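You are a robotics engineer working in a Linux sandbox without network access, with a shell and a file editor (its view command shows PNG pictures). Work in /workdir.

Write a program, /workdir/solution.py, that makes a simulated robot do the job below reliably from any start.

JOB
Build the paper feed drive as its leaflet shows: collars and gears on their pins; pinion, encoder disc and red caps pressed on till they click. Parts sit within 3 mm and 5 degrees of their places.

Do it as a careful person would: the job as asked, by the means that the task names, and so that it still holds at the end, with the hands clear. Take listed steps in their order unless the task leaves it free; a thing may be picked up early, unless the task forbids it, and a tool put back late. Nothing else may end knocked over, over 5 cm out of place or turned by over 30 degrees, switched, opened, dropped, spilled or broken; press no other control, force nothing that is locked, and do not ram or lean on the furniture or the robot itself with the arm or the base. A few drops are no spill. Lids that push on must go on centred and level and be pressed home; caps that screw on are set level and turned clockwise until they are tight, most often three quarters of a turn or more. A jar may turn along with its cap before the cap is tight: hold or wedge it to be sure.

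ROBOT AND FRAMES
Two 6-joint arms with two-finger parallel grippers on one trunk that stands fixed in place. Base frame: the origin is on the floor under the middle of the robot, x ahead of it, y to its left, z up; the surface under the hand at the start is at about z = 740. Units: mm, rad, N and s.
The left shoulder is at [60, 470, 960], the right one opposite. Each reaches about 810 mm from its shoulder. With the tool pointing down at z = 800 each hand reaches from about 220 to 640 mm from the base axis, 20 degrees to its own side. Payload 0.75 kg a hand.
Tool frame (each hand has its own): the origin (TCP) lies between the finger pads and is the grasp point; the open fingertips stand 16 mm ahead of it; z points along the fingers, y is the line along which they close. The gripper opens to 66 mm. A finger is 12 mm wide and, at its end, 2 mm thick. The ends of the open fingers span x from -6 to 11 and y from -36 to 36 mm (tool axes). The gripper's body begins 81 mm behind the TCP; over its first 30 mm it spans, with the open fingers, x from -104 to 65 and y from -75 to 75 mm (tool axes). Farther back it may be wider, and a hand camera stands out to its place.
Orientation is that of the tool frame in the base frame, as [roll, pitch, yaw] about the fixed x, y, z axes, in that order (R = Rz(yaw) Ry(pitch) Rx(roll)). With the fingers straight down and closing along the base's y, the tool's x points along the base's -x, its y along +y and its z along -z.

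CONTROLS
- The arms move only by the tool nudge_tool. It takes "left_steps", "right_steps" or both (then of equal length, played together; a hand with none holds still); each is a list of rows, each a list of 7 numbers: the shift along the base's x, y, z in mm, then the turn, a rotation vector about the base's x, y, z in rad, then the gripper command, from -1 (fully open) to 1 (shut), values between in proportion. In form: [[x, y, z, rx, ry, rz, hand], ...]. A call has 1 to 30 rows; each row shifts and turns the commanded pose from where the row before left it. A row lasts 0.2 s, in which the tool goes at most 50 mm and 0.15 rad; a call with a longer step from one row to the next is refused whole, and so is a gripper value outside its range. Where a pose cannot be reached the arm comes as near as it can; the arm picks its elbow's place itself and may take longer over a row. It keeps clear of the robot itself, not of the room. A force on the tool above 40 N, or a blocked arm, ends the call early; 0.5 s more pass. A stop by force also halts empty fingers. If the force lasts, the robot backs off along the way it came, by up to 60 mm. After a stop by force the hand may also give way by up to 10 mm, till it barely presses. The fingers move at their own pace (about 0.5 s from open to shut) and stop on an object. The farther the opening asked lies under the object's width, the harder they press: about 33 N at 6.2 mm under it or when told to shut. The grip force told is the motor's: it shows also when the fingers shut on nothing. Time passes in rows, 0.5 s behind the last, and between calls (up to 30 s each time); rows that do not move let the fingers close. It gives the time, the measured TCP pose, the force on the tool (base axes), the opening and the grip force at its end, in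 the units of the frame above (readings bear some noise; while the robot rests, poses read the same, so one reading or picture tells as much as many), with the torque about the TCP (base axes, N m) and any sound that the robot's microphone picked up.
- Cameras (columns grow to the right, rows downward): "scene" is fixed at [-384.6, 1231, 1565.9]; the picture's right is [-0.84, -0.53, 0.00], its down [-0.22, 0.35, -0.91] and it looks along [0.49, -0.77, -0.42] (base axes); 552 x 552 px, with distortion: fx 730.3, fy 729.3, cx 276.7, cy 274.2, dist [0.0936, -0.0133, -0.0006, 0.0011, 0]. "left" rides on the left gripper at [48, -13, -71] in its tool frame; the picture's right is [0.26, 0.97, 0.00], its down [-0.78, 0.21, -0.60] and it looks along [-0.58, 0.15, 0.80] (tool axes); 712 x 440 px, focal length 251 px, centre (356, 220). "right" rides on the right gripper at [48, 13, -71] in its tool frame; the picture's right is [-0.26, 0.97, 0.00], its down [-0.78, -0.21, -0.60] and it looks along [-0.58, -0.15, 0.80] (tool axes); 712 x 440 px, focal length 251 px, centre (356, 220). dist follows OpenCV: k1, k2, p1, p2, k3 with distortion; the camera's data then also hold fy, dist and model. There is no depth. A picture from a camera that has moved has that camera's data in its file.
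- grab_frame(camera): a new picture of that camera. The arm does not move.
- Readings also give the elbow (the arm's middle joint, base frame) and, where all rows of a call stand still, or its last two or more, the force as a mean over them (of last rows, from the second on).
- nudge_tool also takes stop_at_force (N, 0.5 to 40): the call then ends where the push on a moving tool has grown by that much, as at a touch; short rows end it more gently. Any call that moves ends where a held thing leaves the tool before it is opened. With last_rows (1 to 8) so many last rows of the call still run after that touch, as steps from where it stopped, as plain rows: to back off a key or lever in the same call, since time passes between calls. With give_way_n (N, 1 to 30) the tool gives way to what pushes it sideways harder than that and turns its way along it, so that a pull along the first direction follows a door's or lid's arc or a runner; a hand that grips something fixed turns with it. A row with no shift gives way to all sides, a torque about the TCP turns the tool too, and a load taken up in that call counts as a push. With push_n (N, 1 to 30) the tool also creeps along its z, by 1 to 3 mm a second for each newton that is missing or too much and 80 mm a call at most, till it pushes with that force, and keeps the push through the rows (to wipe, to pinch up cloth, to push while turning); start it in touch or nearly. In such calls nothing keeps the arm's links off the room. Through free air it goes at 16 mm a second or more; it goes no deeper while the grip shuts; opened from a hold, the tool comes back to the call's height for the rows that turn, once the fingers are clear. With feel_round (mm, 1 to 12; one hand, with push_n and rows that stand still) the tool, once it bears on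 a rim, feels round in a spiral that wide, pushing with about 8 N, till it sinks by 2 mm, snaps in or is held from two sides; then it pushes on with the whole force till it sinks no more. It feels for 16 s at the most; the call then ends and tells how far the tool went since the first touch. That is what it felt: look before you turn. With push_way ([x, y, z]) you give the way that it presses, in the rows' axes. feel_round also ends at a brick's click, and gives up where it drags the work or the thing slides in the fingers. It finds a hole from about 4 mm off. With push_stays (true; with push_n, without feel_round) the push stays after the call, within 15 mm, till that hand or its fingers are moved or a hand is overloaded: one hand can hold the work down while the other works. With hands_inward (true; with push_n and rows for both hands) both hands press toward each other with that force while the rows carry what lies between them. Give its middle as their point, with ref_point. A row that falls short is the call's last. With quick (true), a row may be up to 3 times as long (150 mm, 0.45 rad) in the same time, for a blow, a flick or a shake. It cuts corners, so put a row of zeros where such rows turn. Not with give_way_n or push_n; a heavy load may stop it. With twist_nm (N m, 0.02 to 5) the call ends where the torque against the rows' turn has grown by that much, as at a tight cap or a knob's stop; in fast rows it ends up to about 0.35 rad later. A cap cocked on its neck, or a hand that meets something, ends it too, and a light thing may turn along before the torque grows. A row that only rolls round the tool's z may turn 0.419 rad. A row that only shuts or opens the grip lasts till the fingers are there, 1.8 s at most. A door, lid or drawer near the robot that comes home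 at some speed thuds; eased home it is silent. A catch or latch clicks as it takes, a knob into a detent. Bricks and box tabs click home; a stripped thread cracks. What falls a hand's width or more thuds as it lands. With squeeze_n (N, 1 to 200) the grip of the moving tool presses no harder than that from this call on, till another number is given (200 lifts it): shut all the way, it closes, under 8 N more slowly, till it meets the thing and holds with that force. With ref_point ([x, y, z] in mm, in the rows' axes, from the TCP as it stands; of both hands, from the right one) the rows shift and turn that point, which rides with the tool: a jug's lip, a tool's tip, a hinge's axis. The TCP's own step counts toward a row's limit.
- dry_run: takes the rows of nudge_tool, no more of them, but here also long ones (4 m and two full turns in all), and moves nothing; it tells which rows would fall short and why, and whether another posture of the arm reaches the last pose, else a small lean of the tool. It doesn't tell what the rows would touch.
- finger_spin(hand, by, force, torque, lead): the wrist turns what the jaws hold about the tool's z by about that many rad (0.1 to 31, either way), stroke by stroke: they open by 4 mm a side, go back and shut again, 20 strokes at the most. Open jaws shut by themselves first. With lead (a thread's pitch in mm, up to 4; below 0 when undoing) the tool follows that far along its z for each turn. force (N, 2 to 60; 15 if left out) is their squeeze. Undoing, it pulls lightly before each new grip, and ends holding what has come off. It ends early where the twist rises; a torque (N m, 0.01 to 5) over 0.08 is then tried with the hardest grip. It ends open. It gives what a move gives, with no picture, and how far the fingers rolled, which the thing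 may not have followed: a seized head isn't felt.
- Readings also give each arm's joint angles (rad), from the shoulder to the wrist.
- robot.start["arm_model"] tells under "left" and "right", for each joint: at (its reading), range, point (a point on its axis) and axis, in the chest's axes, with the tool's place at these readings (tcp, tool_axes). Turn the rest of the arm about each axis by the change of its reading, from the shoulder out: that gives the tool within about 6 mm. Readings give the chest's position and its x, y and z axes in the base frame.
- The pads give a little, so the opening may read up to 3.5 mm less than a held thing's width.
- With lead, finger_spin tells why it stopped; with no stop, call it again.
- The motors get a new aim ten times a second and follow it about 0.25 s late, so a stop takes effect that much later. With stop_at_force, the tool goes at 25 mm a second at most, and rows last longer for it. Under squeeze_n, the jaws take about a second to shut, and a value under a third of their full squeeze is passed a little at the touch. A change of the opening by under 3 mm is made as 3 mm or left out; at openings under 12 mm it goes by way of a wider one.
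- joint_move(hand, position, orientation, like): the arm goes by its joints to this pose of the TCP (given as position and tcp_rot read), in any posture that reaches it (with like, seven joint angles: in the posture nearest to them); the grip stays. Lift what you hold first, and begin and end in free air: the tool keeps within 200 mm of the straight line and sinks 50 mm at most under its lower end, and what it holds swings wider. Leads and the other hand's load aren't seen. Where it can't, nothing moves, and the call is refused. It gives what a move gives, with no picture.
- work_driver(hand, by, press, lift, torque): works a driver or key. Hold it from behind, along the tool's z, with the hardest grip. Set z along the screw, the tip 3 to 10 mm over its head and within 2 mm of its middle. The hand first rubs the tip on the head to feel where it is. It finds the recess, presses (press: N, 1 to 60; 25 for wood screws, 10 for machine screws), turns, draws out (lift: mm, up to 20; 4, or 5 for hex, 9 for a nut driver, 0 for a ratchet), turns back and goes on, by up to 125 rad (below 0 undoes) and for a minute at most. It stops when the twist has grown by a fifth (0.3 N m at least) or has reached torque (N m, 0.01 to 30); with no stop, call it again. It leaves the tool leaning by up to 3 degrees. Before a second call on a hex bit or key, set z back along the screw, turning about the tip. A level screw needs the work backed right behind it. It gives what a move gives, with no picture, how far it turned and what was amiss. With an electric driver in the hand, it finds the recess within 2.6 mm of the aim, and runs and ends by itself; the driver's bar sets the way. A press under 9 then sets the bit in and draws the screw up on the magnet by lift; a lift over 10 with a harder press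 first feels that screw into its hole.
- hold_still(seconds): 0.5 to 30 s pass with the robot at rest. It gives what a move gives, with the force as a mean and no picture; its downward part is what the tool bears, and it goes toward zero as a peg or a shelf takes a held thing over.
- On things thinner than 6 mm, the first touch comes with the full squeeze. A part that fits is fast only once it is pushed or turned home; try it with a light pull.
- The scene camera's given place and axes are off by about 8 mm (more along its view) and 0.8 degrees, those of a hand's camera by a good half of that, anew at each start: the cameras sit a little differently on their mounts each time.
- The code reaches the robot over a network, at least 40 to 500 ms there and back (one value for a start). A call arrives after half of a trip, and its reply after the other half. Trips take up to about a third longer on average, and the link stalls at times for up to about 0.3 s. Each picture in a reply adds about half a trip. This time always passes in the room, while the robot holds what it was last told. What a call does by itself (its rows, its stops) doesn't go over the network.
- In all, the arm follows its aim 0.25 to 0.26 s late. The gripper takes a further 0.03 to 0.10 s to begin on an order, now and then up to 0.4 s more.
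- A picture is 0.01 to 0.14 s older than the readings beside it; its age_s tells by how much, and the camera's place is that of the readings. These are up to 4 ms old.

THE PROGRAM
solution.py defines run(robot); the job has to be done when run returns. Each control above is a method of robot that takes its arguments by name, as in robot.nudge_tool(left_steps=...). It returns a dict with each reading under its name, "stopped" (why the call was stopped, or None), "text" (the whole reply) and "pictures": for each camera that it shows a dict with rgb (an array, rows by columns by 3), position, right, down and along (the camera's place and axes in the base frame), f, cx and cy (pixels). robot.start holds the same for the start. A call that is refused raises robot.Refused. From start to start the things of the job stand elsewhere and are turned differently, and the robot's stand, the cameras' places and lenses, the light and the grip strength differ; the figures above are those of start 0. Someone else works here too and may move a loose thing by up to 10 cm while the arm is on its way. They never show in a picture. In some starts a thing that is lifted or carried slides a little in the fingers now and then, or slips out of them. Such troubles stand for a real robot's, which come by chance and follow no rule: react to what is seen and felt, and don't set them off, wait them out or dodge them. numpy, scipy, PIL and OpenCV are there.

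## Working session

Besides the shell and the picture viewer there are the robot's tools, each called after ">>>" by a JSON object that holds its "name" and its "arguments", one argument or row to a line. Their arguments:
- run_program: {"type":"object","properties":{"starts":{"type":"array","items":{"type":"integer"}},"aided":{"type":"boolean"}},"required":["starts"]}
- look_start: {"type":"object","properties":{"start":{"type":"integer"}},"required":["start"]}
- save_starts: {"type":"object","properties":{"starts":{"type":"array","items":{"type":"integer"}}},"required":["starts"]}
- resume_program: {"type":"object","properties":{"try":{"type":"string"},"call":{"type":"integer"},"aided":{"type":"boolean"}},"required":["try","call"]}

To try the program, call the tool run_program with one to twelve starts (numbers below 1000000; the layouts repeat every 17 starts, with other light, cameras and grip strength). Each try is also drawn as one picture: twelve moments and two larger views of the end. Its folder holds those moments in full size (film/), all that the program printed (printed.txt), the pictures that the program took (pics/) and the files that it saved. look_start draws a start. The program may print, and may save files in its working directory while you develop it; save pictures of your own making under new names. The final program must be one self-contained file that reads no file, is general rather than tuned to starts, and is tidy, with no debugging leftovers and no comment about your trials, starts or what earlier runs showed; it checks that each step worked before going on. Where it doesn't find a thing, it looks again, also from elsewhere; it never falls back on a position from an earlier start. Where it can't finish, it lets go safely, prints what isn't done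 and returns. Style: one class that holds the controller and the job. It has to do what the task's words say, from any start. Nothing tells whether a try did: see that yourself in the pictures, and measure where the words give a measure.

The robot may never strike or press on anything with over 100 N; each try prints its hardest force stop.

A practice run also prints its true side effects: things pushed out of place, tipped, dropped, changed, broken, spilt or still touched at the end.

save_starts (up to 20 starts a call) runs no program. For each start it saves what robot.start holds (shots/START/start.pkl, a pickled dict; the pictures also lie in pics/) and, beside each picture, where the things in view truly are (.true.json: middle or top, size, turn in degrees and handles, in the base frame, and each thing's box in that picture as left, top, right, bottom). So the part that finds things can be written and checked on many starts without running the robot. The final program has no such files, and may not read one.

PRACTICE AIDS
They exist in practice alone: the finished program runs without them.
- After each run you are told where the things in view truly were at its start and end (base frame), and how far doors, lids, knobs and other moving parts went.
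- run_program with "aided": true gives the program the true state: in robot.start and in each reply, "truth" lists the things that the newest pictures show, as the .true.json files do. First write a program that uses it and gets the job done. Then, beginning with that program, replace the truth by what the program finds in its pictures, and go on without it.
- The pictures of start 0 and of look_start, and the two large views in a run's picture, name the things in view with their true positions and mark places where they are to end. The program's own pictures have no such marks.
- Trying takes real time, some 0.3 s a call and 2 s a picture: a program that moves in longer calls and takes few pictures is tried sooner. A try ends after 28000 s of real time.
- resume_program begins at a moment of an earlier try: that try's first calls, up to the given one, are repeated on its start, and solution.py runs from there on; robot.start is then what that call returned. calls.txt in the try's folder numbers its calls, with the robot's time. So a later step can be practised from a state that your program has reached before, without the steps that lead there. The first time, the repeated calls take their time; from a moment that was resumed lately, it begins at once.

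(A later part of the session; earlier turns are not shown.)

```bash
cd /workdir && cat main.py
```

```text
from parts import *
from collections import Counter
from itertools import product
from scipy.ndimage import maximum_filter1d
from scipy.spatial import cKDTree

WIDE_OPEN = 66
LEANS = (0.47, 0.33, 0.56, 0.18, 0.63)
QUARTER = np.pi / 2
BENT_ELBOW = 1.05  # with a straighter arm, joint friction reads as so much force that a firm push is stopped
# Ways to handle a fallen part: the lean of the fingers, its pitch when taken and its pitch when let go.
STANDING_UP = [(0.6, -QUARTER, -0.2), (0.5, -QUARTER, -0.28), (0.38, -QUARTER, -0.36),
               (-0.8, QUARTER, 0.22), (-0.65, QUARTER, 0.34)]
SHIFTING = [(lean, pitch, pitch) for lean in (0.45, 0.15, -0.15, -0.45) for pitch in (-QUARTER, QUARTER)]
MOVING = [(lean, 0.0, 0.0) for lean in (*LEANS, 0.0, -0.3)]
TIPPING = [(0.55, np.pi, -1.9), (0.4, np.pi, -2.0)]
# How far a held part may be from where it is thought to be: shifts and tilts, in its own axes.
JUST_TAKEN, HELD, SLID = (2, 2, .5, .003, .003), (1, 1, .5, .01, .01), (3, 1, 3, .02, .12)
TRIAL_SHIFTS = ((-0.8, 0), (-1.3, 0), (-0.8, 0.9), (-0.8, -0.9), (-2.2, 0), (0.3, 0), (-1.5, 1.6), (-1.5, -1.6))
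STATIONS = [(-70, 40), (-110, 190), (10, 200), (-110, 320), (30, 330)]


def raised(pose, height, way=UP):
    return frame(None, way * height) @ pose


def way_to(pose):
    """From where the fingers come to a pose: from straight above, but lengthwise where the tray overhangs it."""
    tips = carry(pose, FINGER_HULLS[0][0])
    overhung = any(within(tips, front, 999, y0, y1, 12) for front, y0, y1 in PRINTER_TRAY)
    return pose[:3, 2] / pose[2, 2] if overhung else UP


def grip_width(kind):
    return 2 * KINDS[kind].tiers[-1][0] - 1.2


def stroke(kind, room=10):
    """The openings between which the fingers close on a part."""
    return grip_width(kind) + room, grip_width(kind) + 1


def hold_of(kind, lean, pitch=0.0):
    """The pose in the tool frame of a part that is taken with this lean; it stands, lies or is upside down."""
    axes = tool_axes(0.0, lean).T
    tips = np.array([5.0 - 2.0 * np.clip(lean / 0.4, -1, 1), 0, 13])
    if abs(np.sin(pitch)) > 0.5:
        foot = [-7.3 * np.sign(pitch), 0, KINDS[kind].tiers[0][0] - 3.8]
    else:
        foot = [0, 0, height_of(kind) * (abs(pitch) > 1) - KINDS[kind].grip]
    return frame(axes @ about(1, pitch), tips + axes @ foot)


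def footing(kind, hold, pitch):
    """The pose in the tool frame of the ground under a held part when that is pitched by this much."""
    axes, points = hold[:3, :3] @ about(1, -pitch), points_of(Record(kind=kind, pose=hold))
    middle, tips = carry(hold, UP * height_of(kind) / 2), np.array(FINGER_HULLS[0])[:2]
    lowest = min((points @ axes[:, 2]).min(), (tips @ axes[:, 2]).min() - 0.3)
    return frame(axes, middle + axes[:, 2] * (lowest - middle @ axes[:, 2]))


def posed(kind, middle, heading, pitch):
    axes = about(2, heading) @ about(1, pitch)
    return frame(axes, middle - axes[:, 2] * height_of(kind) / 2)


def end_for_end(part):
    return part.pose @ frame(about(1, np.pi), UP * height_of(part.kind))


def release_place(seat):
    """Where the fingers may let a part go: low on the plate the other pins are in their way."""
    return seat + UP * 6 * (seat[2] < 15)


def effort_for(kind):
    return 3.0 if kind in FIRM_FITS else 1.0


def heading_of(tool):
    return np.arctan2(tool[0, 1], -tool[1, 1])


def ground_of(part):
    return np.array([*middle_of(part)[:2], points_of(part)[:, 2].min()])


def points_of(part):
    return carry(part.pose, np.vstack(skins(part.kind)))


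class Job:
    """Controls both arms and does the job. Poses are in the board frame, except an arm's "read" and "aim"."""

    def __init__(self, robot):
        self.robot = robot
        self.arms = [self.start_arm(hand) for hand in SIDE]
        self.busy = self.arms[0]    # the arm that moved last
        self.fitted = []            # parts on their pins, in the leaflet's order
        self.loose = []             # parts that lie about
        self.last_seen = None       # where a part went missing
        self.sought = Counter()     # parts that the last survey did not find
        self.fallen = set()         # kinds of which a part has fallen over
        self.released = None        # the arm and pose that let a part go on its pin, until it is seen there
        self.clicked = False

    # ------------------------------------------------------------ moving

    def start_arm(self, hand):
        """What is known of an arm: its readings, the command it follows, and the errors of both."""
        arm = Record(hand=hand, grip=-1.0, load=None, away=False, white=np.zeros(3))
        self.note(arm, self.robot.start)
        arm.aim, arm.give = self.resting_aim(arm), np.ones(7)
        arm.give_doubt = np.diag(np.array([1.5, 1.5, 2, .004, .004, .005, .15, .3, .12, .2, .3, .3, .3]) ** 2)
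        mount = camera_mount(hand)
        arm.mount = inv(align(make_view(self.robot.start["pictures"][hand]), lambda eye: finger_outline(arm.opening),
                              inv(mount), mount[:3, 3], [4, 4, 4, .005, .005, .005], search=45).pose)
        arm.state, arm.doubt, arm.looked = np.zeros(10), None, inverse(hand, arm.read)
        return arm

    def resting_aim(self, arm):
        """The command that an arm follows at the start and after a stop: one that just bears its weight."""
        q = inverse(arm.hand, arm.read)
        return forward(arm.hand, q + 0.88 * sag_and_slack(arm.hand, q)[0])[0]

    def note(self, arm, reply):
        axes = Rotation.from_euler("xyz", reply[arm.hand + "_tcp_rot"]).as_matrix()
        arm.read, arm.opening = frame(axes, reply[arm.hand + "_position"]), reply[arm.hand + "_grip_width"]

    def board(self, arm):
        """The board's pose in the base frame. The state holds six joint offsets, then its place and yaw."""
        return frame(about(2, arm.state[9]), arm.state[6:9])

    def pose_at(self, arm, q):
        return inv(self.board(arm)) @ forward(arm.hand, q + arm.state[:6])[0]

    def tool(self, arm):
        """Where the tool truly is, in the board frame."""
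        return self.pose_at(arm, inverse(arm.hand, arm.read))

    def joints(self, arm, pose):
        return inverse(arm.hand, self.board(arm) @ pose) - arm.state[:6]

    def send(self, arm, aims):
        """Commands one pose for each row; tells whether the robot stopped short."""
        self.busy = arm
        for first in range(0, len(aims), 30):
            path = [arm.aim] + aims[first:first + 30]
            rows = [[*map(float, step_of(b @ inv(a), a[:3, 3])), arm.grip] for a, b in zip(path, path[1:])]
            reply = self.robot.nudge_tool(**{arm.hand + "_steps": rows})
            arm.aim = path[-1]
            self.note(arm, reply)
            self.clicked |= "snap" in reply["text"] or "click" in reply["text"]
            if reply["stopped"]:
                arm.aim = self.resting_aim(arm)
                arm.give_doubt[:6, :6] += np.diag(np.array([4, 4, 6, .01, .01, .01]) ** 2)
            if arm.load is not None and arm.opening < grip_width(arm.load.kind) - 4:
                kind, arm.load, self.last_seen = arm.load.kind, None, self.tool(arm)[:3, 3]
                self.fallen.add(kind)
                raise RuntimeError(f"the {kind} slipped out of the fingers")
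            if reply["stopped"]:
                return True
        return False

    def timed(self, arm, corners, pace):
        """Poses along a path through joint space, one for each row, slow at both ends."""
        fine = np.vstack([np.linspace(a, b, 2 + int(np.abs(b - a).max() / 0.1)) for a, b in zip(corners, corners[1:])])
        poses = [forward(arm.hand, q)[0] for q in fine]
        steps = np.array([step_of(b @ inv(a), a[:3, 3]) for a, b in zip(poses, poses[1:])])
        length = np.r_[0, np.cumsum(np.maximum(np.linalg.norm(steps[:, :3], axis=1),
                                               290 * np.linalg.norm(steps[:, 3:], axis=1)) + 1e-6)]
        strides = []
        while sum(strides) < length[-1]:
            count = len(strides) + 1
            strides = [min(pace, 15.0 * (i + 1), 3.5 * (count - i) ** 1.5) for i in range(count)]
        marks = np.cumsum(strides) * length[-1] / sum(strides)
        return [forward(arm.hand, [np.interp(mark, length, column) for column in fine.T])[0] for mark in marks]

    def aim_for(self, arm, q, way=0.0):
        """The joint command that holds the arm at q, having come there moving the given way."""
        sag, slack = sag_and_slack(arm.hand, q)
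        return q + arm.give[0] * sag + way * arm.give[1:] * slack

    def drive(self, arm, legs, pace=38.0, free=True):
        """Moves through legs of joint angles, slowing between them; a free move also refines the arm's model."""
        q, last, aims = inverse(arm.hand, arm.read), inverse(arm.hand, arm.aim), []
        for leg in legs:
            corners = []
            for goal in leg:
                change, way = goal - q, np.clip((goal - q) / CREEP, -1, 1)
                corners += [self.aim_for(arm, q, way), self.aim_for(arm, goal, way)]
                q = goal
            aims += self.timed(arm, [last, corners[0]], 38.0)[:-1] if np.abs(corners[0] - last).max() > 0.045 else []
            aims += [forward(arm.hand, corners[0])[0]] + self.timed(arm, corners, pace)
            last = corners[-1]
        arm.away = False
        stopped = self.send(arm, aims + [aims[-1], forward(arm.hand, self.aim_for(arm, q))[0]])
        shortfall = np.linalg.norm((forward(arm.hand, q)[0] - arm.read)[:3, 3])
        if free and (stopped or shortfall > 15 and self.tool(arm)[2, 3] < 70):
            raise RuntimeError(f"the {arm.hand} arm was stopped on its way")
        if free:
            self.learn(arm, q, change, way, len(aims))

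    def learn(self, arm, goal, change, way, rows):
        """Corrects the assumed command, sag and friction by how far a move fell short (a Kalman update)."""
        (pose, slope), (sag, slack) = forward(arm.hand, goal), sag_and_slack(arm.hand, goal)
        miss = slope @ (goal - inverse(arm.hand, arm.read))
        effect = np.c_[-np.eye(6, 3), -np.vstack([np.zeros((3, 3)), pose[:3, :3]]), slope @ sag, slope * way * slack]
        stuck = slope * (0.0007 + 1.5 * slack * np.exp(-np.abs(change) / 0.003))
        arm.give_doubt[:6, :6] += np.diag(JITTER ** 2) * 0.015 * rows
        spread = effect @ arm.give_doubt @ effect.T + np.diag(JITTER ** 2) + stuck @ stuck.T
        surprise = max(1.0, miss @ np.linalg.solve(spread, miss) / 25)
        gain = arm.give_doubt @ effect.T @ np.linalg.inv(spread * surprise)
        step = gain @ miss
        arm.give_doubt -= gain @ effect @ arm.give_doubt
        if surprise > 3:
            unexplained = np.linalg.solve(effect[:, :6], miss)
            arm.give_doubt[:6, :6] += np.outer(unexplained, unexplained)
        arm.give = np.clip(arm.give + step[6:], 0.4, 1.8)
        arm.aim = frame(arm.aim[:3, :3] @ turn(step[3:6]), arm.aim[:3, 3] + step[:3])

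    def move(self, arm, pose, pace=38.0, free=True):
        """Moves the tool straight to a nearby pose in the board frame."""
        start = self.tool(arm)
        step = step_of(pose @ inv(start), start[:3, 3])
        shares = np.linspace(0, 1, 2 + int(np.linalg.norm(step[:3]) / 25))[1:]
        leg = [self.joints(arm, shifted(share * step, start[:3, 3]) @ start) for share in shares]
        self.drive(arm, [leg], pace, free)

    def travel(self, arm, pose):
        """Goes up as far as is needed to pass over everything, across, and straight down to the pose."""
        start, obstacles = self.tool(arm), self.obstacles()
        a, b = self.joints(arm, start), self.joints(arm, pose)
        count = 2 + int(max(np.linalg.norm((pose - start)[:3, 3]) / 25, np.abs(b - a).max() / 0.2))
        stations = [self.pose_at(arm, q) for q in np.linspace(a, b, count)]
        opening, heights = max(arm.opening, 33 * (1 - arm.grip)), []
        for station, height in zip(stations, np.linspace(start[2, 3], pose[2, 3], count)):
            while height < 260 and self.clearance(arm, raised(station, height - station[2, 3]), opening, obstacles,
                                                  arm.load, floor=20) < 14:
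                height += 4
            heights.append(height)
        level = np.minimum(np.maximum.accumulate(heights), np.maximum.accumulate(heights[::-1])[::-1])
        level = np.minimum(maximum_filter1d(level, 3), max(heights))
        across = [self.joints(arm, raised(station, z - station[2, 3])) for station, z in zip(stations, level)]
        legs = [across[1:]]
        if level[0] > start[2, 3] + 3:
            legs.insert(0, [self.joints(arm, raised(start, (level[0] - start[2, 3]) / 2)), across[0]])
        if level[-1] > pose[2, 3] + 0.5:
            legs.append([self.joints(arm, raised(pose, (level[-1] - pose[2, 3]) / 2)), b])
        self.drive(arm, legs)

    def settle(self, arm, pose, tolerance):
        """Moves to a nearby pose, again and again until the tool lies closely above or on it."""
        for _ in range(4):
            self.move(arm, pose, pace=12)
            if np.linalg.norm((self.tool(arm) - pose)[:3, 3] * [1, 1, 0.5]) < tolerance:
                break

    def push(self, arm, pose, force, sway=0.0):
        """Bears down with a force, over or under a pose: each joint's aim lies off by its torque.

        Swaying that force outward and inward by some share of it frees a part that jams on its pin.
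        """
        q = self.joints(arm, raised(pose, (self.tool(arm) - pose)[2, 3]))
        tool, slope = forward(arm.hand, q)
        outward = unit((tool[:3, 3] - shoulder(arm.hand)) * [1, 1, 0])
        resting, aims = self.aim_for(arm, q, np.clip(-force * slope[2] / 200, -1, 1)), [arm.aim]
        for share in (0, sway, -sway, 0) if sway else (0,):
            aim = resting + force * (share * outward - UP) @ slope[:3] / STIFFNESS
            aims += self.timed(arm, [inverse(arm.hand, aims[-1]), aim], 8)
            aims += aims[-1:] * 2
        self.send(arm, aims[1:])

    def ease(self, arm):
        """Takes the force off and leaves the tool where it is."""
        eased = self.aim_for(arm, inverse(arm.hand, arm.read))
        self.send(arm, self.timed(arm, [inverse(arm.hand, arm.aim), eased], 15))

    def set_grip(self, arm, opening):
        arm.grip = float(np.clip(1 - opening / 33, -1, 1))
        self.send(arm, [arm.aim])

    # ------------------------------------------------------------ room to move

    def obstacles(self, but=None):
        return np.vstack([furniture()] + [points_of(part) for part in self.fitted + self.loose if part is not but])

    def clearance(self, arm, pose, opening, obstacles, load=None, floor=None):
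        """How far the hand and its load stay from the obstacles, from the robot's stand and from a floor."""
        solids = hand_solids(*np.rint(np.atleast_1d(opening))) + ([] if load is None else [load.solid])
        near = carry(inv(pose), obstacles[np.linalg.norm(obstacles - carry(pose, [-20, 0, -60]), axis=1) < 150])
< truncated lines 292-608 >
...(part is other for other in self.loose):
                self.doubt_part(part, f"the {kind} is no longer where it was")
            pose, part.pose = seen.pose @ inv(part.pose) @ pose, seen.pose
            gap = self.clearance(arm, pose, (arm.opening, width + 1), self.obstacles(part))
            if gap < -1 or strain(self.joints(arm, pose)) > 1.6:
                raise RuntimeError(f"there is no room to take the {kind} this way")
            self.settle(arm, raised(pose, height, way), 1.2 + 0.15 * height)
        self.move(arm, pose, pace=8, free=False)
        self.set_grip(arm, 0)
        tool = self.tool(arm)
        load = Record(kind=kind, pose=inv(tool) @ posed(kind, middle_of(part), heading_of(tool), pitch), reversed=False)
        if abs(arm.opening - width) > 3 or self.fit_load(arm, load, self.look(arm), JUST_TAKEN) < 0.36:
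            self.doubt_part(part, f"the fingers did not close on the {kind}")
        arm.load, self.loose = load, [other for other in self.loose if other is not part]
        self.back_out(arm)

    def back_out(self, arm):
        """Draws the hand out from under the tray, if it is there."""
        tool = self.tool(arm)
        if way_to(tool) is not UP:
            self.move(arm, raised(tool, 8, way_to(tool) * [5, 5, 1]), pace=8, free=False)

    def doubt_part(self, part, why):
        part.sure, self.last_seen = False, middle_of(part)
        raise RuntimeError(why)

    def fit_load(self, arm, load, view, doubt=HELD):
        """Measures how a part sits between the fingers, allowing that it may have slid; gives the fit's support."""
        fit = fit_held(view, load, arm.mount, arm.opening, doubt)
        if fit.support < 0.45:
            slid = fit_held(view, load, arm.mount, arm.opening, SLID)
            fit = slid if slid.support > fit.support + 0.22 else fit
        if fit.support > 0.36:
            load.pose = arm.mount @ fit.pose
        load.solid = ConvexHull(points_of(load))
        return fit.support

    def load_at(self, arm):
        return carry(self.tool(arm), arm.load.pose[:3, 3])

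    def holding(self, arm, place, like):
        """The tool pose, headed like another one, that has the held part upright at a place."""
        return frame(about(2, heading_of(like)), place) @ inv(arm.load.pose)

    def let_go(self, arm, room):
        """Opens the fingers by some room and lifts them off."""
        width, arm.load = arm.opening if arm.load is None else grip_width(arm.load.kind), None
        self.set_grip(arm, width + room)
        self.move(arm, raised(self.tool(arm), 12), pace=8, free=False)

    def set_down(self, arm, spot, heading, pitch):
        """Puts the held part on a free spot of the mat, pitched by so much; it then tips to its nearest rest."""
        kind, ground = arm.load.kind, frame(about(2, heading), spot)
        self.travel(arm, raised(ground @ inv(footing(kind, arm.load.pose, pitch)), 30))
        view = self.look(arm)
        self.fit_load(arm, arm.load, view)
        self.scan(arm, view)
        pose = ground @ inv(footing(kind, arm.load.pose, pitch))
        if self.clearance(arm, pose, arm.opening + 10, self.obstacles(), arm.load) < 1:
            raise RuntimeError(f"there is no room to set the {kind} down")
        self.settle(arm, raised(pose, 5), 2.5)
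        self.move(arm, raised(pose, -2), pace=4, free=False)
        rest = QUARTER * round(pitch / QUARTER)
        middle = carry(self.tool(arm) @ arm.load.pose, UP * height_of(kind) / 2)
        middle[2] = KINDS[kind].tiers[0][0] if abs(rest) == QUARTER else height_of(kind) / 2
        part = Record(kind=kind, pose=posed(kind, middle, heading, rest + np.pi * arm.load.reversed), sure=pitch == 0)
        self.loose.append(part)
        self.last_seen = middle
        self.let_go(arm, 10)
        self.move(arm, raised(self.tool(arm), 45))
        self.scan(arm, self.look(arm))
        return part

    def sink(self, arm, goal, like):
        """Lowers the held part along its pin by short ways, with a light straight push where it sticks."""
        pushes, stride = [2.5, 4.0], 8.0
        while self.load_at(arm)[2] > goal[2] + 2.5:
            level = self.load_at(arm)[2]
            target = max(goal[2], level - stride)
            self.move(arm, self.holding(arm, [*goal[:2], target], like), pace=6, free=False)
            place, stride = self.load_at(arm), 16.0
            if place[2] > (level + target) / 2 and place[2] > goal[2] + 2.5:
                if not pushes or np.linalg.norm((place - goal)[:2]) > 3:
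                    break
                self.push(arm, self.holding(arm, goal, like), pushes.pop(0))
                stride = 8.0

    def thread(self, arm, pin, seat):
        """Lowers the held part lightly onto a pin, from slightly different places until it slides down; presses it."""
        kind, top = arm.load.kind, np.array([*PINS[pin][:2], PLATE_TOP + PINS[pin][2] + 1.5])
        obstacles, opening, outward = self.obstacles(), grip_width(kind) + 7, about(2, self.bearing(arm, top))
        lowest, deep = release_place(seat), max(top[2] - 9, seat[2] + 5)
        _, like = self.best_pose(arm, arm.load.pose, lowest, opening, obstacles, effort=effort_for(kind))
        self.travel(arm, self.holding(arm, top + UP * 12, like))
        for attempt, shift in enumerate(TRIAL_SHIFTS):
            self.fit_load(arm, arm.load, self.look(arm), SLID if attempt == 5 else HELD)
            pose = self.holding(arm, lowest, like)
            if self.clearance(arm, pose, arm.opening, obstacles) < 0 or strain(self.joints(arm, pose)) > 1.6:
                raise RuntimeError(f"the {kind} has shifted too far in the fingers")
            aim = self.holding(arm, top + outward[:, :2] @ shift, like)
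            self.settle(arm, raised(aim, 3), 0.9)
            self.move(arm, raised(aim, -6), pace=4, free=False)
            if 1.5 < top[2] - self.load_at(arm)[2] < 4.5:
                self.push(arm, self.holding(arm, top, like), 2.5)
            if top[2] - self.load_at(arm)[2] > 4.0:
                goal = seat + UP * (kind not in PRESS_FITS)
                while (goal[2] < lowest[2] + 9
                       and self.clearance(arm, self.holding(arm, goal, like), opening, obstacles) < 1.5):
                    goal = goal + 2 * UP
                self.sink(arm, goal, like)
                on_pin = self.load_at(arm)[2] < deep and np.linalg.norm((self.load_at(arm) - top)[:2]) < 3.5
                if on_pin and goal[2] == seat[2]:
                    self.press(arm, self.holding(arm, seat, like), (4,) if kind in FIRM_FITS else (7, 10, 13, 16))
                if self.clicked or on_pin and self.load_at(arm)[2] < deep + 1:
                    return
            self.move(arm, raised(aim, 6), pace=12, free=False)
        arm.load.reversed = self.may_be_reversed(kind) and not KINDS[kind].bored
        raise RuntimeError(f"the {kind} would not go onto its pin")

    def may_be_reversed(self, kind):
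        """Both ends of some parts look alike: after a fall, only trying one tells which way up it is."""
        return kind in self.fallen and len(KINDS[kind].tiers) == 1

    def press(self, arm, pose, forces, sway=0.0):
        """Pushes down at a pose, harder and harder, until something clicks or the tool slides or backs off."""
        for force in forces:
            off = (self.tool(arm) - pose)[:3, 3]
            if self.clicked or np.hypot(*off[:2]) > 4.5 or off[2] > 8:
                break
            self.push(arm, pose, force, sway * (force > 7))
        self.ease(arm)

    def press_on_top(self, arm, part, height, forces):
        """Presses a part down its pin with the fingertips, on both sides of the pin if that stands out."""
        top, choices = part.pose[:3, 3] + UP * (height + height_of(part.kind)), []
        obstacles = self.obstacles(part)
        obstacles = obstacles[np.linalg.norm((obstacles - top)[:, :2], axis=1) > PIN_RADIUS + 1]
        for lean in (*LEANS, 0.7):
            tips = frame(tool_axes(0.0, lean).T, FINGER_HULLS[0][1])
            cost, pose = self.best_pose(arm, tips, top, 15, obstacles, effort=effort_for(part.kind))
            choices.append((cost + 0.3 * lean, pose))
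        pose = min(choices, key=lambda choice: choice[0])[1]
        arm.grip = 1 - 14 / 33
        self.travel(arm, raised(pose, 16))
        self.look(arm)
        self.settle(arm, raised(pose, 3.5), 0.9)
        self.set_grip(arm, 2 * PIN_RADIUS + 1.5 if KINDS[part.kind].bored else 0)
        self.move(arm, raised(pose, -2), pace=4, free=False)
        self.press(arm, pose, forces, sway=0.25)
        self.let_go(arm, 7)

    def inspect(self, arm, part, pin, like):
        """How high over its seat a part sits, or None if it is not on its pin; a second look is from elsewhere."""
        self.travel(arm, frame(like[:3, :3], part.pose[:3, 3] + UP * 75 - 65 * about(2, heading_of(like))[:, 0]))
        view = self.look(arm)
        height = height_on_pin(view, part, pin, self.fitted[:-1])
        if height is None or height > 3.5:
            self.travel(arm, self.viewpoint(arm, middle_of(part), 140, 0.6)[1])
            view = self.look(arm)
            height = height_on_pin(view, part, pin, self.fitted[:-1])
        self.scan(arm, view)
        return height

    def mount(self, arm, pin, seat):
        """Puts the held part on its pin and lets go; one that slips out over the pin may have slid down it."""
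        self.clicked = False
        try:
            self.thread(arm, pin, seat)
        except RuntimeError as trouble:
            if arm.load is not None or np.linalg.norm((self.tool(arm)[:3, 3] - seat)[:2]) > 15:
                raise
            print(trouble)
        self.released = arm, self.tool(arm)
        self.let_go(arm, 7)

    def confirm(self, arm, like, kind, pin, seat):
        """Counts a part as fitted once it is seen at its seat, pressing it home first if need be."""
        part, height = Record(kind=kind, pose=frame(None, seat), home=False), None
        self.call_on(arm)
        self.fitted.append(part)
        try:
            height = self.drive_home(arm, part, pin, like)
        except RuntimeError as trouble:
            print(trouble)
        if height is None or height > 3.5:
            self.fitted.pop()
            self.last_seen = seat
            raise RuntimeError(f"the {kind} does not sit on its pin")
        self.released, part.home = None, self.clicked or kind not in PRESS_FITS
        if not part.home and self.may_be_reversed(kind):
            self.loose.append(Record(kind=kind, pose=end_for_end(self.fitted.pop()), sure=True))

    def drive_home(self, arm, part, pin, like):
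        """Inspects a part on its pin, pressing on its top while it is not home; gives its height over the seat."""
        clicks, height = part.kind in PRESS_FITS, self.inspect(arm, part, pin, like)
        for _ in range(2 if self.may_be_reversed(part.kind) else 5):
            if height is None or height < 3.5 and (self.clicked or not clicks):
                break
            self.press_on_top(arm, part, max(height, 0), (2.5, 6, 9, 11, 13, 16, 19, 22) if clicks else (2.5, 5, 8))
            height = self.inspect(arm, part, pin, like)
        return height

    def recover(self, arm):
        """Brings a hand into the free, empty, after something went wrong."""
        if arm.doubt is None:
            return
        if arm.load is None and arm.grip > 0.9:
            self.set_grip(arm, arm.opening + 10)
        self.back_out(arm)
        tool = self.tool(arm)
        if tool[2, 3] < 75:
            self.move(arm, raised(tool, 80 - tool[2, 3]), pace=12, free=False)
        self.move(arm, raised(self.tool(arm), 10), pace=12)
        if arm.load is not None:
            kind, choices = arm.load.kind, []
            for spot, pitch in product(self.free_spots(arm.load)[:14], (0.0, -0.25, 0.25, -QUARTER, QUARTER)):
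                ground = footing(kind, arm.load.pose, pitch)
                cost, pose = self.best_pose(arm, ground, spot, arm.opening + 14, self.obstacles())
                choices.append((cost + np.linalg.norm(spot) / 600 + 0.5 * abs(pitch), spot, heading_of(pose), pitch))
            self.set_down(arm, *min(choices, key=lambda choice: choice[0])[1:]).sure = False

    # ------------------------------------------------------------ the job

    def advance(self, failures):
        """Makes one move toward the leaflet's next step."""
        kind, pin, level = LEAFLET[len(self.fitted)]
        seat = np.array([*PINS[pin][:2], PLATE_TOP + level])
        if self.arms[1].doubt is None:
            for arm in self.arms:
                self.park(arm)
            self.call_on(self.arms[1])
        if kind in self.missing() or self.missing() - self.sought:
            self.survey(210 - 30 * (failures % 3), 0.3 * (failures % 2))
        self.sought = self.missing()
        if self.arms[0].doubt is None:
            self.call_on(self.arms[0])
        released, self.released = self.released, None
        if released is not None and kind in self.missing():
            self.confirm(*released, kind, pin, seat)
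            return
        plan = self.plan(kind, seat)
        if not upright(plan.part):
            self.fallen.add(plan.part.kind)
        self.take(plan.arm, plan.part, plan.pose, plan.pitch)
        if plan.spot is None:
            self.mount(plan.arm, pin, seat)
            self.confirm(*self.released, kind, pin, seat)
        else:
            self.set_down(plan.arm, plan.spot, plan.heading, plan.pitch_after)

    def build(self):
        """Works through the leaflet, and gives up only on a step that goes wrong again and again."""
        moves, failures, troubled = 0, 0, False
        while len(self.fitted) < len(LEAFLET) and moves < 20 and failures < 10:
            done = len(self.fitted)
            try:
                if troubled:
                    self.recover(self.busy)
                troubled = False
                self.advance(failures)
            except Exception as trouble:
                print(trouble)
                troubled = True
            moves, failures = (0, 0) if len(self.fitted) > done else (moves + 1, failures + troubled)
        self.finish(troubled)

    def finish(self, troubled):
        """Leaves the hands empty and clear, and tells what is not done."""
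        for _ in range(3):
            try:
                if troubled:
                    self.recover(self.busy)
                for arm in sorted(self.arms, key=lambda arm: arm is not self.busy):
                    self.park(arm)
                break
            except Exception as trouble:
                print(trouble)
                troubled = True
        for step, (kind, pin, _) in enumerate(LEAFLET):
            if step >= len(self.fitted):
                print(f"not done: the {kind} is not on the {pin} pin")
            elif not self.fitted[step].home:
                print(f"not done: the {kind} on the {pin} pin has not clicked")
```

```bash
cd /workdir && sed -n 288,612p main.py
```

```text
    def clearance(self, arm, pose, opening, obstacles, load=None, floor=None):
        """How far the hand and its load stay from the obstacles, from the robot's stand and from a floor."""
        solids = hand_solids(*np.rint(np.atleast_1d(opening))) + ([] if load is None else [load.solid])
        near = carry(inv(pose), obstacles[np.linalg.norm(obstacles - carry(pose, [-20, 0, -60]), axis=1) < 150])
        gaps = [(near @ solid.equations[:, :3].T + solid.equations[:, 3]).max(axis=1).min(initial=50)
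                for solid in solids]
        corners = carry(pose, np.vstack([solid.points for solid in solids]))
        body = carry(pose, np.vstack([solid.points for solid in solids[2:4]]))
        gaps += [(body[:, 2] - PLATE_TOP * on_plate(body, 15)).min() - 4,
                 50 if floor is None else corners[:, 2].min() - floor]
        body = carry(self.board(arm), body)
        gaps += [np.maximum(body[:, 0] - STAND_FRONT, body[:, 2] - STAND_TOP).min() - 12,
                 np.linalg.norm(body[:, :2] - shoulder(arm.hand)[:2], axis=1).min() - 125]
        return min(gaps)

    def bearing(self, arm, point):
        """The heading from the shoulder to a point, in the board frame."""
        x, y, _ = point - carry(inv(self.board(arm)), shoulder(arm.hand))
        return np.arctan2(y, x)

    # ------------------------------------------------------------ looking

    def viewpoint(self, arm, target, height, slant=0.0):
        """An easy pose from which the hand camera has the target well above the fingers in its picture."""
        choices = []
        for lean, aside, sideways in product((0.2, 0.35, 0.5, 0.65), (0.25, 0.5, 0.8, 1.2), {slant, -slant}):
            pose = frame(tool_axes(self.bearing(arm, target) + aside * SIDE[arm.hand], lean))
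            ray = (pose @ arm.mount)[:3, :3] @ [sideways, 0.25 * min(sideways * SIDE[arm.hand], 0) - 0.42, 1]
            pose[:3, 3] = target + ray * height / ray[2] - carry(pose, arm.mount[:3, 3])
            gap = self.clearance(arm, pose, WIDE_OPEN, furniture(), floor=15)
            choices.append((strain(self.joints(arm, pose)) + max(0, 25 - gap) / 10 + 0.1 * aside - 0.3 * lean, pose))
        return min(choices, key=lambda choice: choice[0])

    def picture(self, arm):
        view = make_view(self.robot.grab_frame(camera=arm.hand)["pictures"][arm.hand])
        mask_fingers(view, arm.mount, arm.opening)
        return view

    def locate(self, arm, view, start=None):
        """Corrects the arm's joint offsets by how the board fits the picture (a Kalman update), if it does."""
        tool, axes, q = self.tool(arm), self.board(arm)[:3, :3], inverse(arm.hand, arm.read)
        slope = forward(arm.hand, q)[1]
        slope = np.c_[np.vstack([axes.T @ slope[:3], axes.T @ slope[3:]]), np.vstack([-axes.T, np.zeros((3, 3))]),
                      -np.r_[np.cross(UP, tool[:3, 3]), UP]]
        gone, arm.looked = min(np.linalg.norm(q - arm.looked), 1.5), q
        arm.doubt[:6, :6] += np.diag((np.array([1, 2, 2, 3, 3, 3]) * (0.0003 + 0.0012 * gone)) ** 2)
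        doubt = slope @ arm.doubt @ slope.T + np.diag(np.array([.3, .3, .3, .002, .002, .002]) ** 2)
        expected = inv(tool @ arm.mount)
        blockers = [c for part in self.loose for c in cylinders_of(part.kind, ground_of(part), -2)]
        if arm.load is not None:
            blockers += cylinders_of(arm.load.kind, carry(tool, arm.load.pose[:3, 3]), -2)
        search = 0 if start is not None else int(np.clip(8 * np.trace(doubt) ** 0.5, 8, 36))
        fit = align(view, lambda eye: board_outline(eye, self.fitted, blockers), expected, tool[:3, 3], doubt,
                    search, start, noise=2.0)
        good = fit.support > 0.3 and fit.count > 12
        if good:
            gain = arm.doubt @ slope.T @ np.linalg.inv(doubt)
            arm.state = arm.state - gain @ step_of(inv(expected) @ fit.pose, tool[:3, 3])
            arm.doubt = arm.doubt - gain @ (doubt - np.linalg.inv(fit.information + np.linalg.inv(doubt))) @ gain.T
        view.pose = inv(self.tool(arm) @ arm.mount)
        return good

    def look(self, arm):
        view = self.picture(arm)
        self.locate(arm, view)
        mat = mat_tone(view)
        if mat is not None:
            arm.white = mat - [0, 0.36, 0]
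        sort_colours(view, arm.white)
        return view

    def find_board(self, arm):
        """Looks down at the table from one place after another until mat and plate are recognised."""
        side = SIDE[arm.hand]
        for x, y, heading in ((370, 120, -0.55), (330, 220, -0.45), (420, 60, -0.6), (400, 330, -0.1), (330, 60, -0.7)):
            self.drive(arm, [[inverse(arm.hand, frame(tool_axes(heading * side, 0.62), [x, y * side, 965]))]])
            view = self.picture(arm)
            camera = arm.read @ arm.mount
            rough = find_mat(view, camera)
            if rough is None:
                continue
            fit = align(view, lambda eye: board_outline(eye, []), inv(camera) @ rough, np.zeros(3),
                        [8, 8, 12, .05, .05, .03], search=24)
            if fit.support < 0.5 or fit.count < 250:
                continue
            arm.state = np.r_[np.zeros(6), rough[:3, 3], np.arctan2(rough[1, 0], rough[0, 0])]
            arm.doubt = np.diag(np.array([.015, .025, .025, .035, .035, .035, 30, 30, 5, .06]) ** 2)
            if self.locate(arm, view, fit.pose):
                self.locate(arm, view, fit.pose)
                return
            arm.doubt = None
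        raise RuntimeError("the plate was not found")

    def park(self, arm):
        """Takes a hand to its own side, high over the table."""
        if not arm.away:
            side = SIDE[arm.hand]
            home = frame(tool_axes(0.25 * side, 0.35), [370, 400 * side, 950])
            if arm.doubt is None:
                aside = frame(arm.read[:3, :3], [340, 400 * side, max(arm.read[2, 3], 990)])
                self.drive(arm, [[inverse(arm.hand, aside), inverse(arm.hand, home)]])
            else:
                self.travel(arm, inv(self.board(arm)) @ home)
            arm.away = True

    def call_on(self, arm):
        """Gives one arm the table to itself."""
        for other in self.arms:
            if other is not arm:
                self.park(other)
        if arm.doubt is None:
            self.find_board(arm)
            self.scan(arm, self.look(arm))

    # ------------------------------------------------------------ finding the parts

    def scan(self, arm, view):
        """Brings the list of loose parts up to date with a picture."""
        things = self.loose + self.fitted
        if arm.load is not None:
            things = things + [Record(kind=arm.load.kind, pose=self.tool(arm) @ arm.load.pose)]
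        masks = [silhouette(view, thing, 2.0) for thing in things]
        layers, explained, kept = np.sum(masks, axis=0), view.free == 0, []
        for part, mask in zip(self.loose, masks):
            seen = match(view, part, layers > mask) if mask.any() else None
            if seen and seen.seen > 0.6 and seen.fill < 0.3:
                self.last_seen = middle_of(part)
            else:
                kept.append(part)
                explained |= mask & part.sure
        for mask in masks[len(self.loose):]:
            explained |= mask
        for part in new_parts(view, explained, self.needed()):
            for other in self.loose:
                if (other.kind == part.kind and np.linalg.norm(middle_of(other) - middle_of(part)) < 25
                        and other.pose[:3, 2] @ part.pose[:3, 2] < -0.7):
                    part.pose = end_for_end(part)
            kept = [other for other in kept if np.linalg.norm(middle_of(other) - middle_of(part)) > 12] + [part]
        self.loose = kept

    def needed(self):
        return Counter(kind for kind, _, _ in LEAFLET[len(self.fitted):])

    def missing(self):
        return self.needed() - Counter(part.kind for part in self.loose if part.sure)

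    def look_at(self, target, height, slant=0.0):
        """Looks at a place with the hand that has it easiest; one that is at work already is preferred."""
        choices = [(*self.viewpoint(arm, target, height, slant), arm) for arm in self.arms if arm.doubt is not None]
        _, pose, arm = min(choices, key=lambda choice: choice[0] + 0.7 * choice[2].away)
        self.call_on(arm)
        arm.grip = -1.0
        self.travel(arm, pose)
        view = self.look(arm)
        self.scan(arm, view)
        return view

    def look_closer(self):
        """Takes a close look from the side at each part that could be taken for another."""
        for slant in (0.6, 0.85):
            for part in [part for part in self.loose if not part.sure]:
                if self.missing() and any(part is other for other in self.loose):
                    self.look_at(middle_of(part), 150, slant)

    def survey(self, height, slant=0.0):
        """Looks over the mat and round it, first where a part was last seen, until none is missing."""
        spots = [np.array([x, y * side, 0.0]) for side in (-1, 1) for x, y in STATIONS[::side]]
        if self.last_seen is not None:
            near = self.last_seen * [1, 1, 0]
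            spots = [near] + sorted(spots, key=lambda spot: np.linalg.norm(spot - near))
        for spot in spots:
            if not self.missing():
                break
            if spot[1] > 0 and self.arms[0].doubt is None:
                self.call_on(self.arms[0])
            self.look_at(spot, height, slant)
            if not self.missing() - Counter(part.kind for part in self.loose if not part.sure):
                self.look_closer()
        self.look_closer()

    # ------------------------------------------------------------ planning

    def best_pose(self, arm, ground, place, opening, obstacles, headings=None, effort=0.0):
        """The easiest tool pose that has a level frame, given in the tool's, at a place; a cost over 1 is too high.

        The more effort is to be spent there, the more a straight elbow counts against a pose.
        """
        near = obstacles[np.linalg.norm(obstacles - place, axis=1) < 190]
        side, backward = SIDE[arm.hand], ground[2, 0] < -0.05
        outward, best = self.bearing(arm, place) + np.pi * backward, (np.inf, None)
        if headings is None:
            asides, liking = sorted(np.arange(-2.4, 2.5, 0.13), key=lambda aside: abs(aside - 0.4)), 1.0
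        else:
            asides, liking = (side * (np.array(headings) - outward) + np.pi) % (2 * np.pi) - np.pi, 0.2
        for aside in asides:
            pose = frame(about(2, outward + aside * side), place) @ inv(ground)
            cost = liking * (0.1 * abs(aside - 0.4) + 0.35 * (aside < 0 and not backward))
            if cost < best[0]:
                cost += 0.7 * max(strain(self.joints(arm, raised(pose, z))) for z in (0, 50))
            if cost < best[0]:
                cost += 0.03 * max(0.0, 5.5 - self.clearance(arm, pose, opening, near)) ** 2
            cost += max(0.0, 1 - cost) * np.clip(effort * (BENT_ELBOW - self.joints(arm, pose)[2]), 0, 0.95)
            if cost < best[0]:
                best = cost, pose
        return best

    def ways(self, kind, place, opening, obstacles, among=None, effort=0.0, limit=1.0):
        """For each arm and lean that can hold a part upright at a place: the cost and the tool's pose."""
        found = {}
        for index, lean in product(range(len(self.arms)), LEANS) if among is None else among:
            cost, pose = self.best_pose(self.arms[index], hold_of(kind, lean), place, opening, obstacles, None, effort)
            if cost < limit:
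                found[index, lean] = Record(cost=cost + 0.4 * abs(lean - LEANS[0]), pose=pose)
        return found

    def ways_to_take(self, part, among=None):
        return self.ways(part.kind, part.pose[:3, 3], stroke(part.kind), self.obstacles(part), among)

    def free_spots(self, part):
        """Places on the mat with room for a part, the roomiest first."""
        spots = ground_grid(MAT[0] + 20, MAT[1] - 20, MAT[2] + 20, MAT[3] - 20, 8).reshape(-1, 3)
        spots = spots[~on_plate(spots)]
        room = cKDTree(self.obstacles(part)[:, :2]).query(spots[:, :2])[0]
        for other in self.loose:
            room[np.linalg.norm(spots - middle_of(other) * [1, 1, 0], axis=1) < 25] *= other is part
        chosen = []
        for index in np.argsort(-room):
            apart = all(np.linalg.norm(spots[index] - spot) > 35 for spot in chosen)
            if apart and room[index] > KINDS[part.kind].tiers[0][0] + 7:
                chosen.append(spots[index])
        return chosen

    def relays(self, part, at_pin, seat):
        """Plans that set a standing part down where an arm can take it to its pin."""
        kind, taking, obstacles, plans = part.kind, self.ways_to_take(part), self.obstacles(part), []
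        for spot in sorted(self.free_spots(part), key=lambda spot: abs(spot[1] - seat[1]))[:12] if taking else []:
            onward = self.ways(kind, spot, grip_width(kind) + 14, obstacles, at_pin)
            for key, way in self.ways(kind, spot, grip_width(kind) + 14, obstacles, taking).items() if onward else []:
                cost = 0.4 + way.cost + taking[key].cost + min(onward[k].cost + at_pin[k].cost for k in onward)
                plans.append(Record(cost=cost, arm=self.arms[key[0]], part=part, pose=taking[key].pose,
                                    pitch=0.0, spot=spot, heading=heading_of(way.pose), pitch_after=0.0))
        return plans

    def turnings(self, part, choices, dodges=((0, 0),)):
        """Plans that take a part in one of these ways and let it go on a free spot well within the arm's reach."""
        kind, axis, obstacles, plans = part.kind, part.pose[:3, 2], self.obstacles(part), []
        spots = self.free_spots(part)[:14]
        for arm, (lean, pitch, pitch_after) in product(self.arms, choices):
            hold, takings = hold_of(kind, lean, pitch), []
            headings = [np.arctan2(axis[1], axis[0]) + np.pi * (pitch < 0)] if abs(axis[2]) < 0.5 else None
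            for ahead, up in dodges:
                ground = footing(kind, hold, pitch) @ frame(None, [-ahead, 0, -up])
                cost, pose = self.best_pose(arm, ground, ground_of(part), stroke(kind), obstacles, headings)
                takings.append((cost + 0.025 * abs(ahead) + 0.04 * up, pose))
            cost, pose = min(takings, key=lambda taking: taking[0])
            for spot in spots if cost < 1.2 else []:
                foot_outward = self.bearing(arm, spot) + np.pi * (np.sin(pitch_after) > 0) + np.linspace(-0.8, 0.8, 7)
                putting, put = self.best_pose(arm, footing(kind, hold, pitch_after), spot, grip_width(kind) + 14,
                                              obstacles, foot_outward if pitch == pitch_after != 0 else None)
                reach = np.linalg.norm((carry(self.board(arm), spot) - shoulder(arm.hand))[:2])
                if putting < 1:
                    plans.append(Record(cost=cost + putting + abs(reach - 470) / 400 + 0.15 * arm.away,
                                        arm=arm, part=part, pose=pose, pitch=pitch,
                                        spot=spot, heading=heading_of(put), pitch_after=pitch_after))
        return plans

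    def options(self, kind, seat):
        """Lists of plans for a part of this kind, from the most direct to the most roundabout."""
        at_pin = self.ways(kind, release_place(seat), grip_width(kind) + 7, self.obstacles(),
                           effort=effort_for(kind), limit=1.6)
        limit = max(1.0, min((way.cost for way in at_pin.values()), default=0) + 0.3)
        at_pin = {key: way for key, way in at_pin.items() if way.cost < limit}
        parts = [part for part in self.loose if part.kind == kind and part.sure]
        standing = [part for part in parts if upright(part)]
        plans = [Record(cost=way.cost + at_pin[key].cost + 0.15 * self.arms[key[0]].away, arm=self.arms[key[0]],
                        part=part, pose=way.pose, pitch=0.0, spot=None)
                 for part in standing for key, way in self.ways_to_take(part, at_pin).items()]
        for part in standing:
            if all(plan.cost > 0.8 for plan in plans):
                plans += self.relays(part, at_pin, seat)
        yield plans
        for part in standing:
            yield self.turnings(part, MOVING, list(product((0, -2.5, 2.5), (0, 2, min(height_of(kind) - 5.5, 4.5)))))
        for part in parts:
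            if abs(part.pose[2, 2]) < 0.5:
                yield self.turnings(part, STANDING_UP)
                yield self.turnings(part, SHIFTING, list(product((0, -2.5, 2.5, -5, 5), (0, 1.5))))
            elif not upright(part):
                yield self.turnings(part, TIPPING)
        for part in parts:
            for other in sorted(self.loose, key=lambda other: np.linalg.norm(middle_of(other) - middle_of(part)))[1:4]:
                if other.sure and upright(other) and np.linalg.norm(middle_of(other) - middle_of(part)) < 70:
                    yield self.turnings(other, MOVING)

    def plan(self, kind, seat):
        """Which part to take, with which arm and pose, and where to set it down unless it goes to its pin."""
        for plans in self.options(kind, seat):
            if plans:
                return min(plans, key=lambda plan: plan.cost)
        for part in self.loose:
            part.sure &= part.kind != kind
        raise RuntimeError(f"no way was found to take the {kind} to its pin")

    # ------------------------------------------------------------ handling

    def take(self, arm, part, pose, pitch):
        """Closes in on a part, looking twice on the way, and grips it."""
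        kind, width, way = part.kind, grip_width(part.kind), way_to(pose)
        roomy = self.clearance(arm, pose, width + 15, self.obstacles(part)) > 3.5
        self.call_on(arm)
        arm.grip = 1 - (width + (15 if roomy else 10)) / 33
        self.travel(arm, raised(pose, 42, way))
        for height in (16, 2.5):
            view = self.look(arm)
            self.scan(arm, view)
            seen = fit_part(view, kind, part.pose)
            lying = fit_lying(view, seen) if upright(part) else seen
            if lying.score > max(seen.score + 0.1, 0.66):
                part.pose = lying.pose
                raise RuntimeError(f"the {kind} lies on its side")
            if seen.score < 0.55 or not any(part is other for other in self.loose):
                self.doubt_part(part, f"the {kind} is no longer where it was")
            pose, part.pose = seen.pose @ inv(part.pose) @ pose, seen.pose
            gap = self.clearance(arm, pose, (arm.opening, width + 1), self.obstacles(part))
            if gap < -1 or strain(self.joints(arm, pose)) > 1.6:
```

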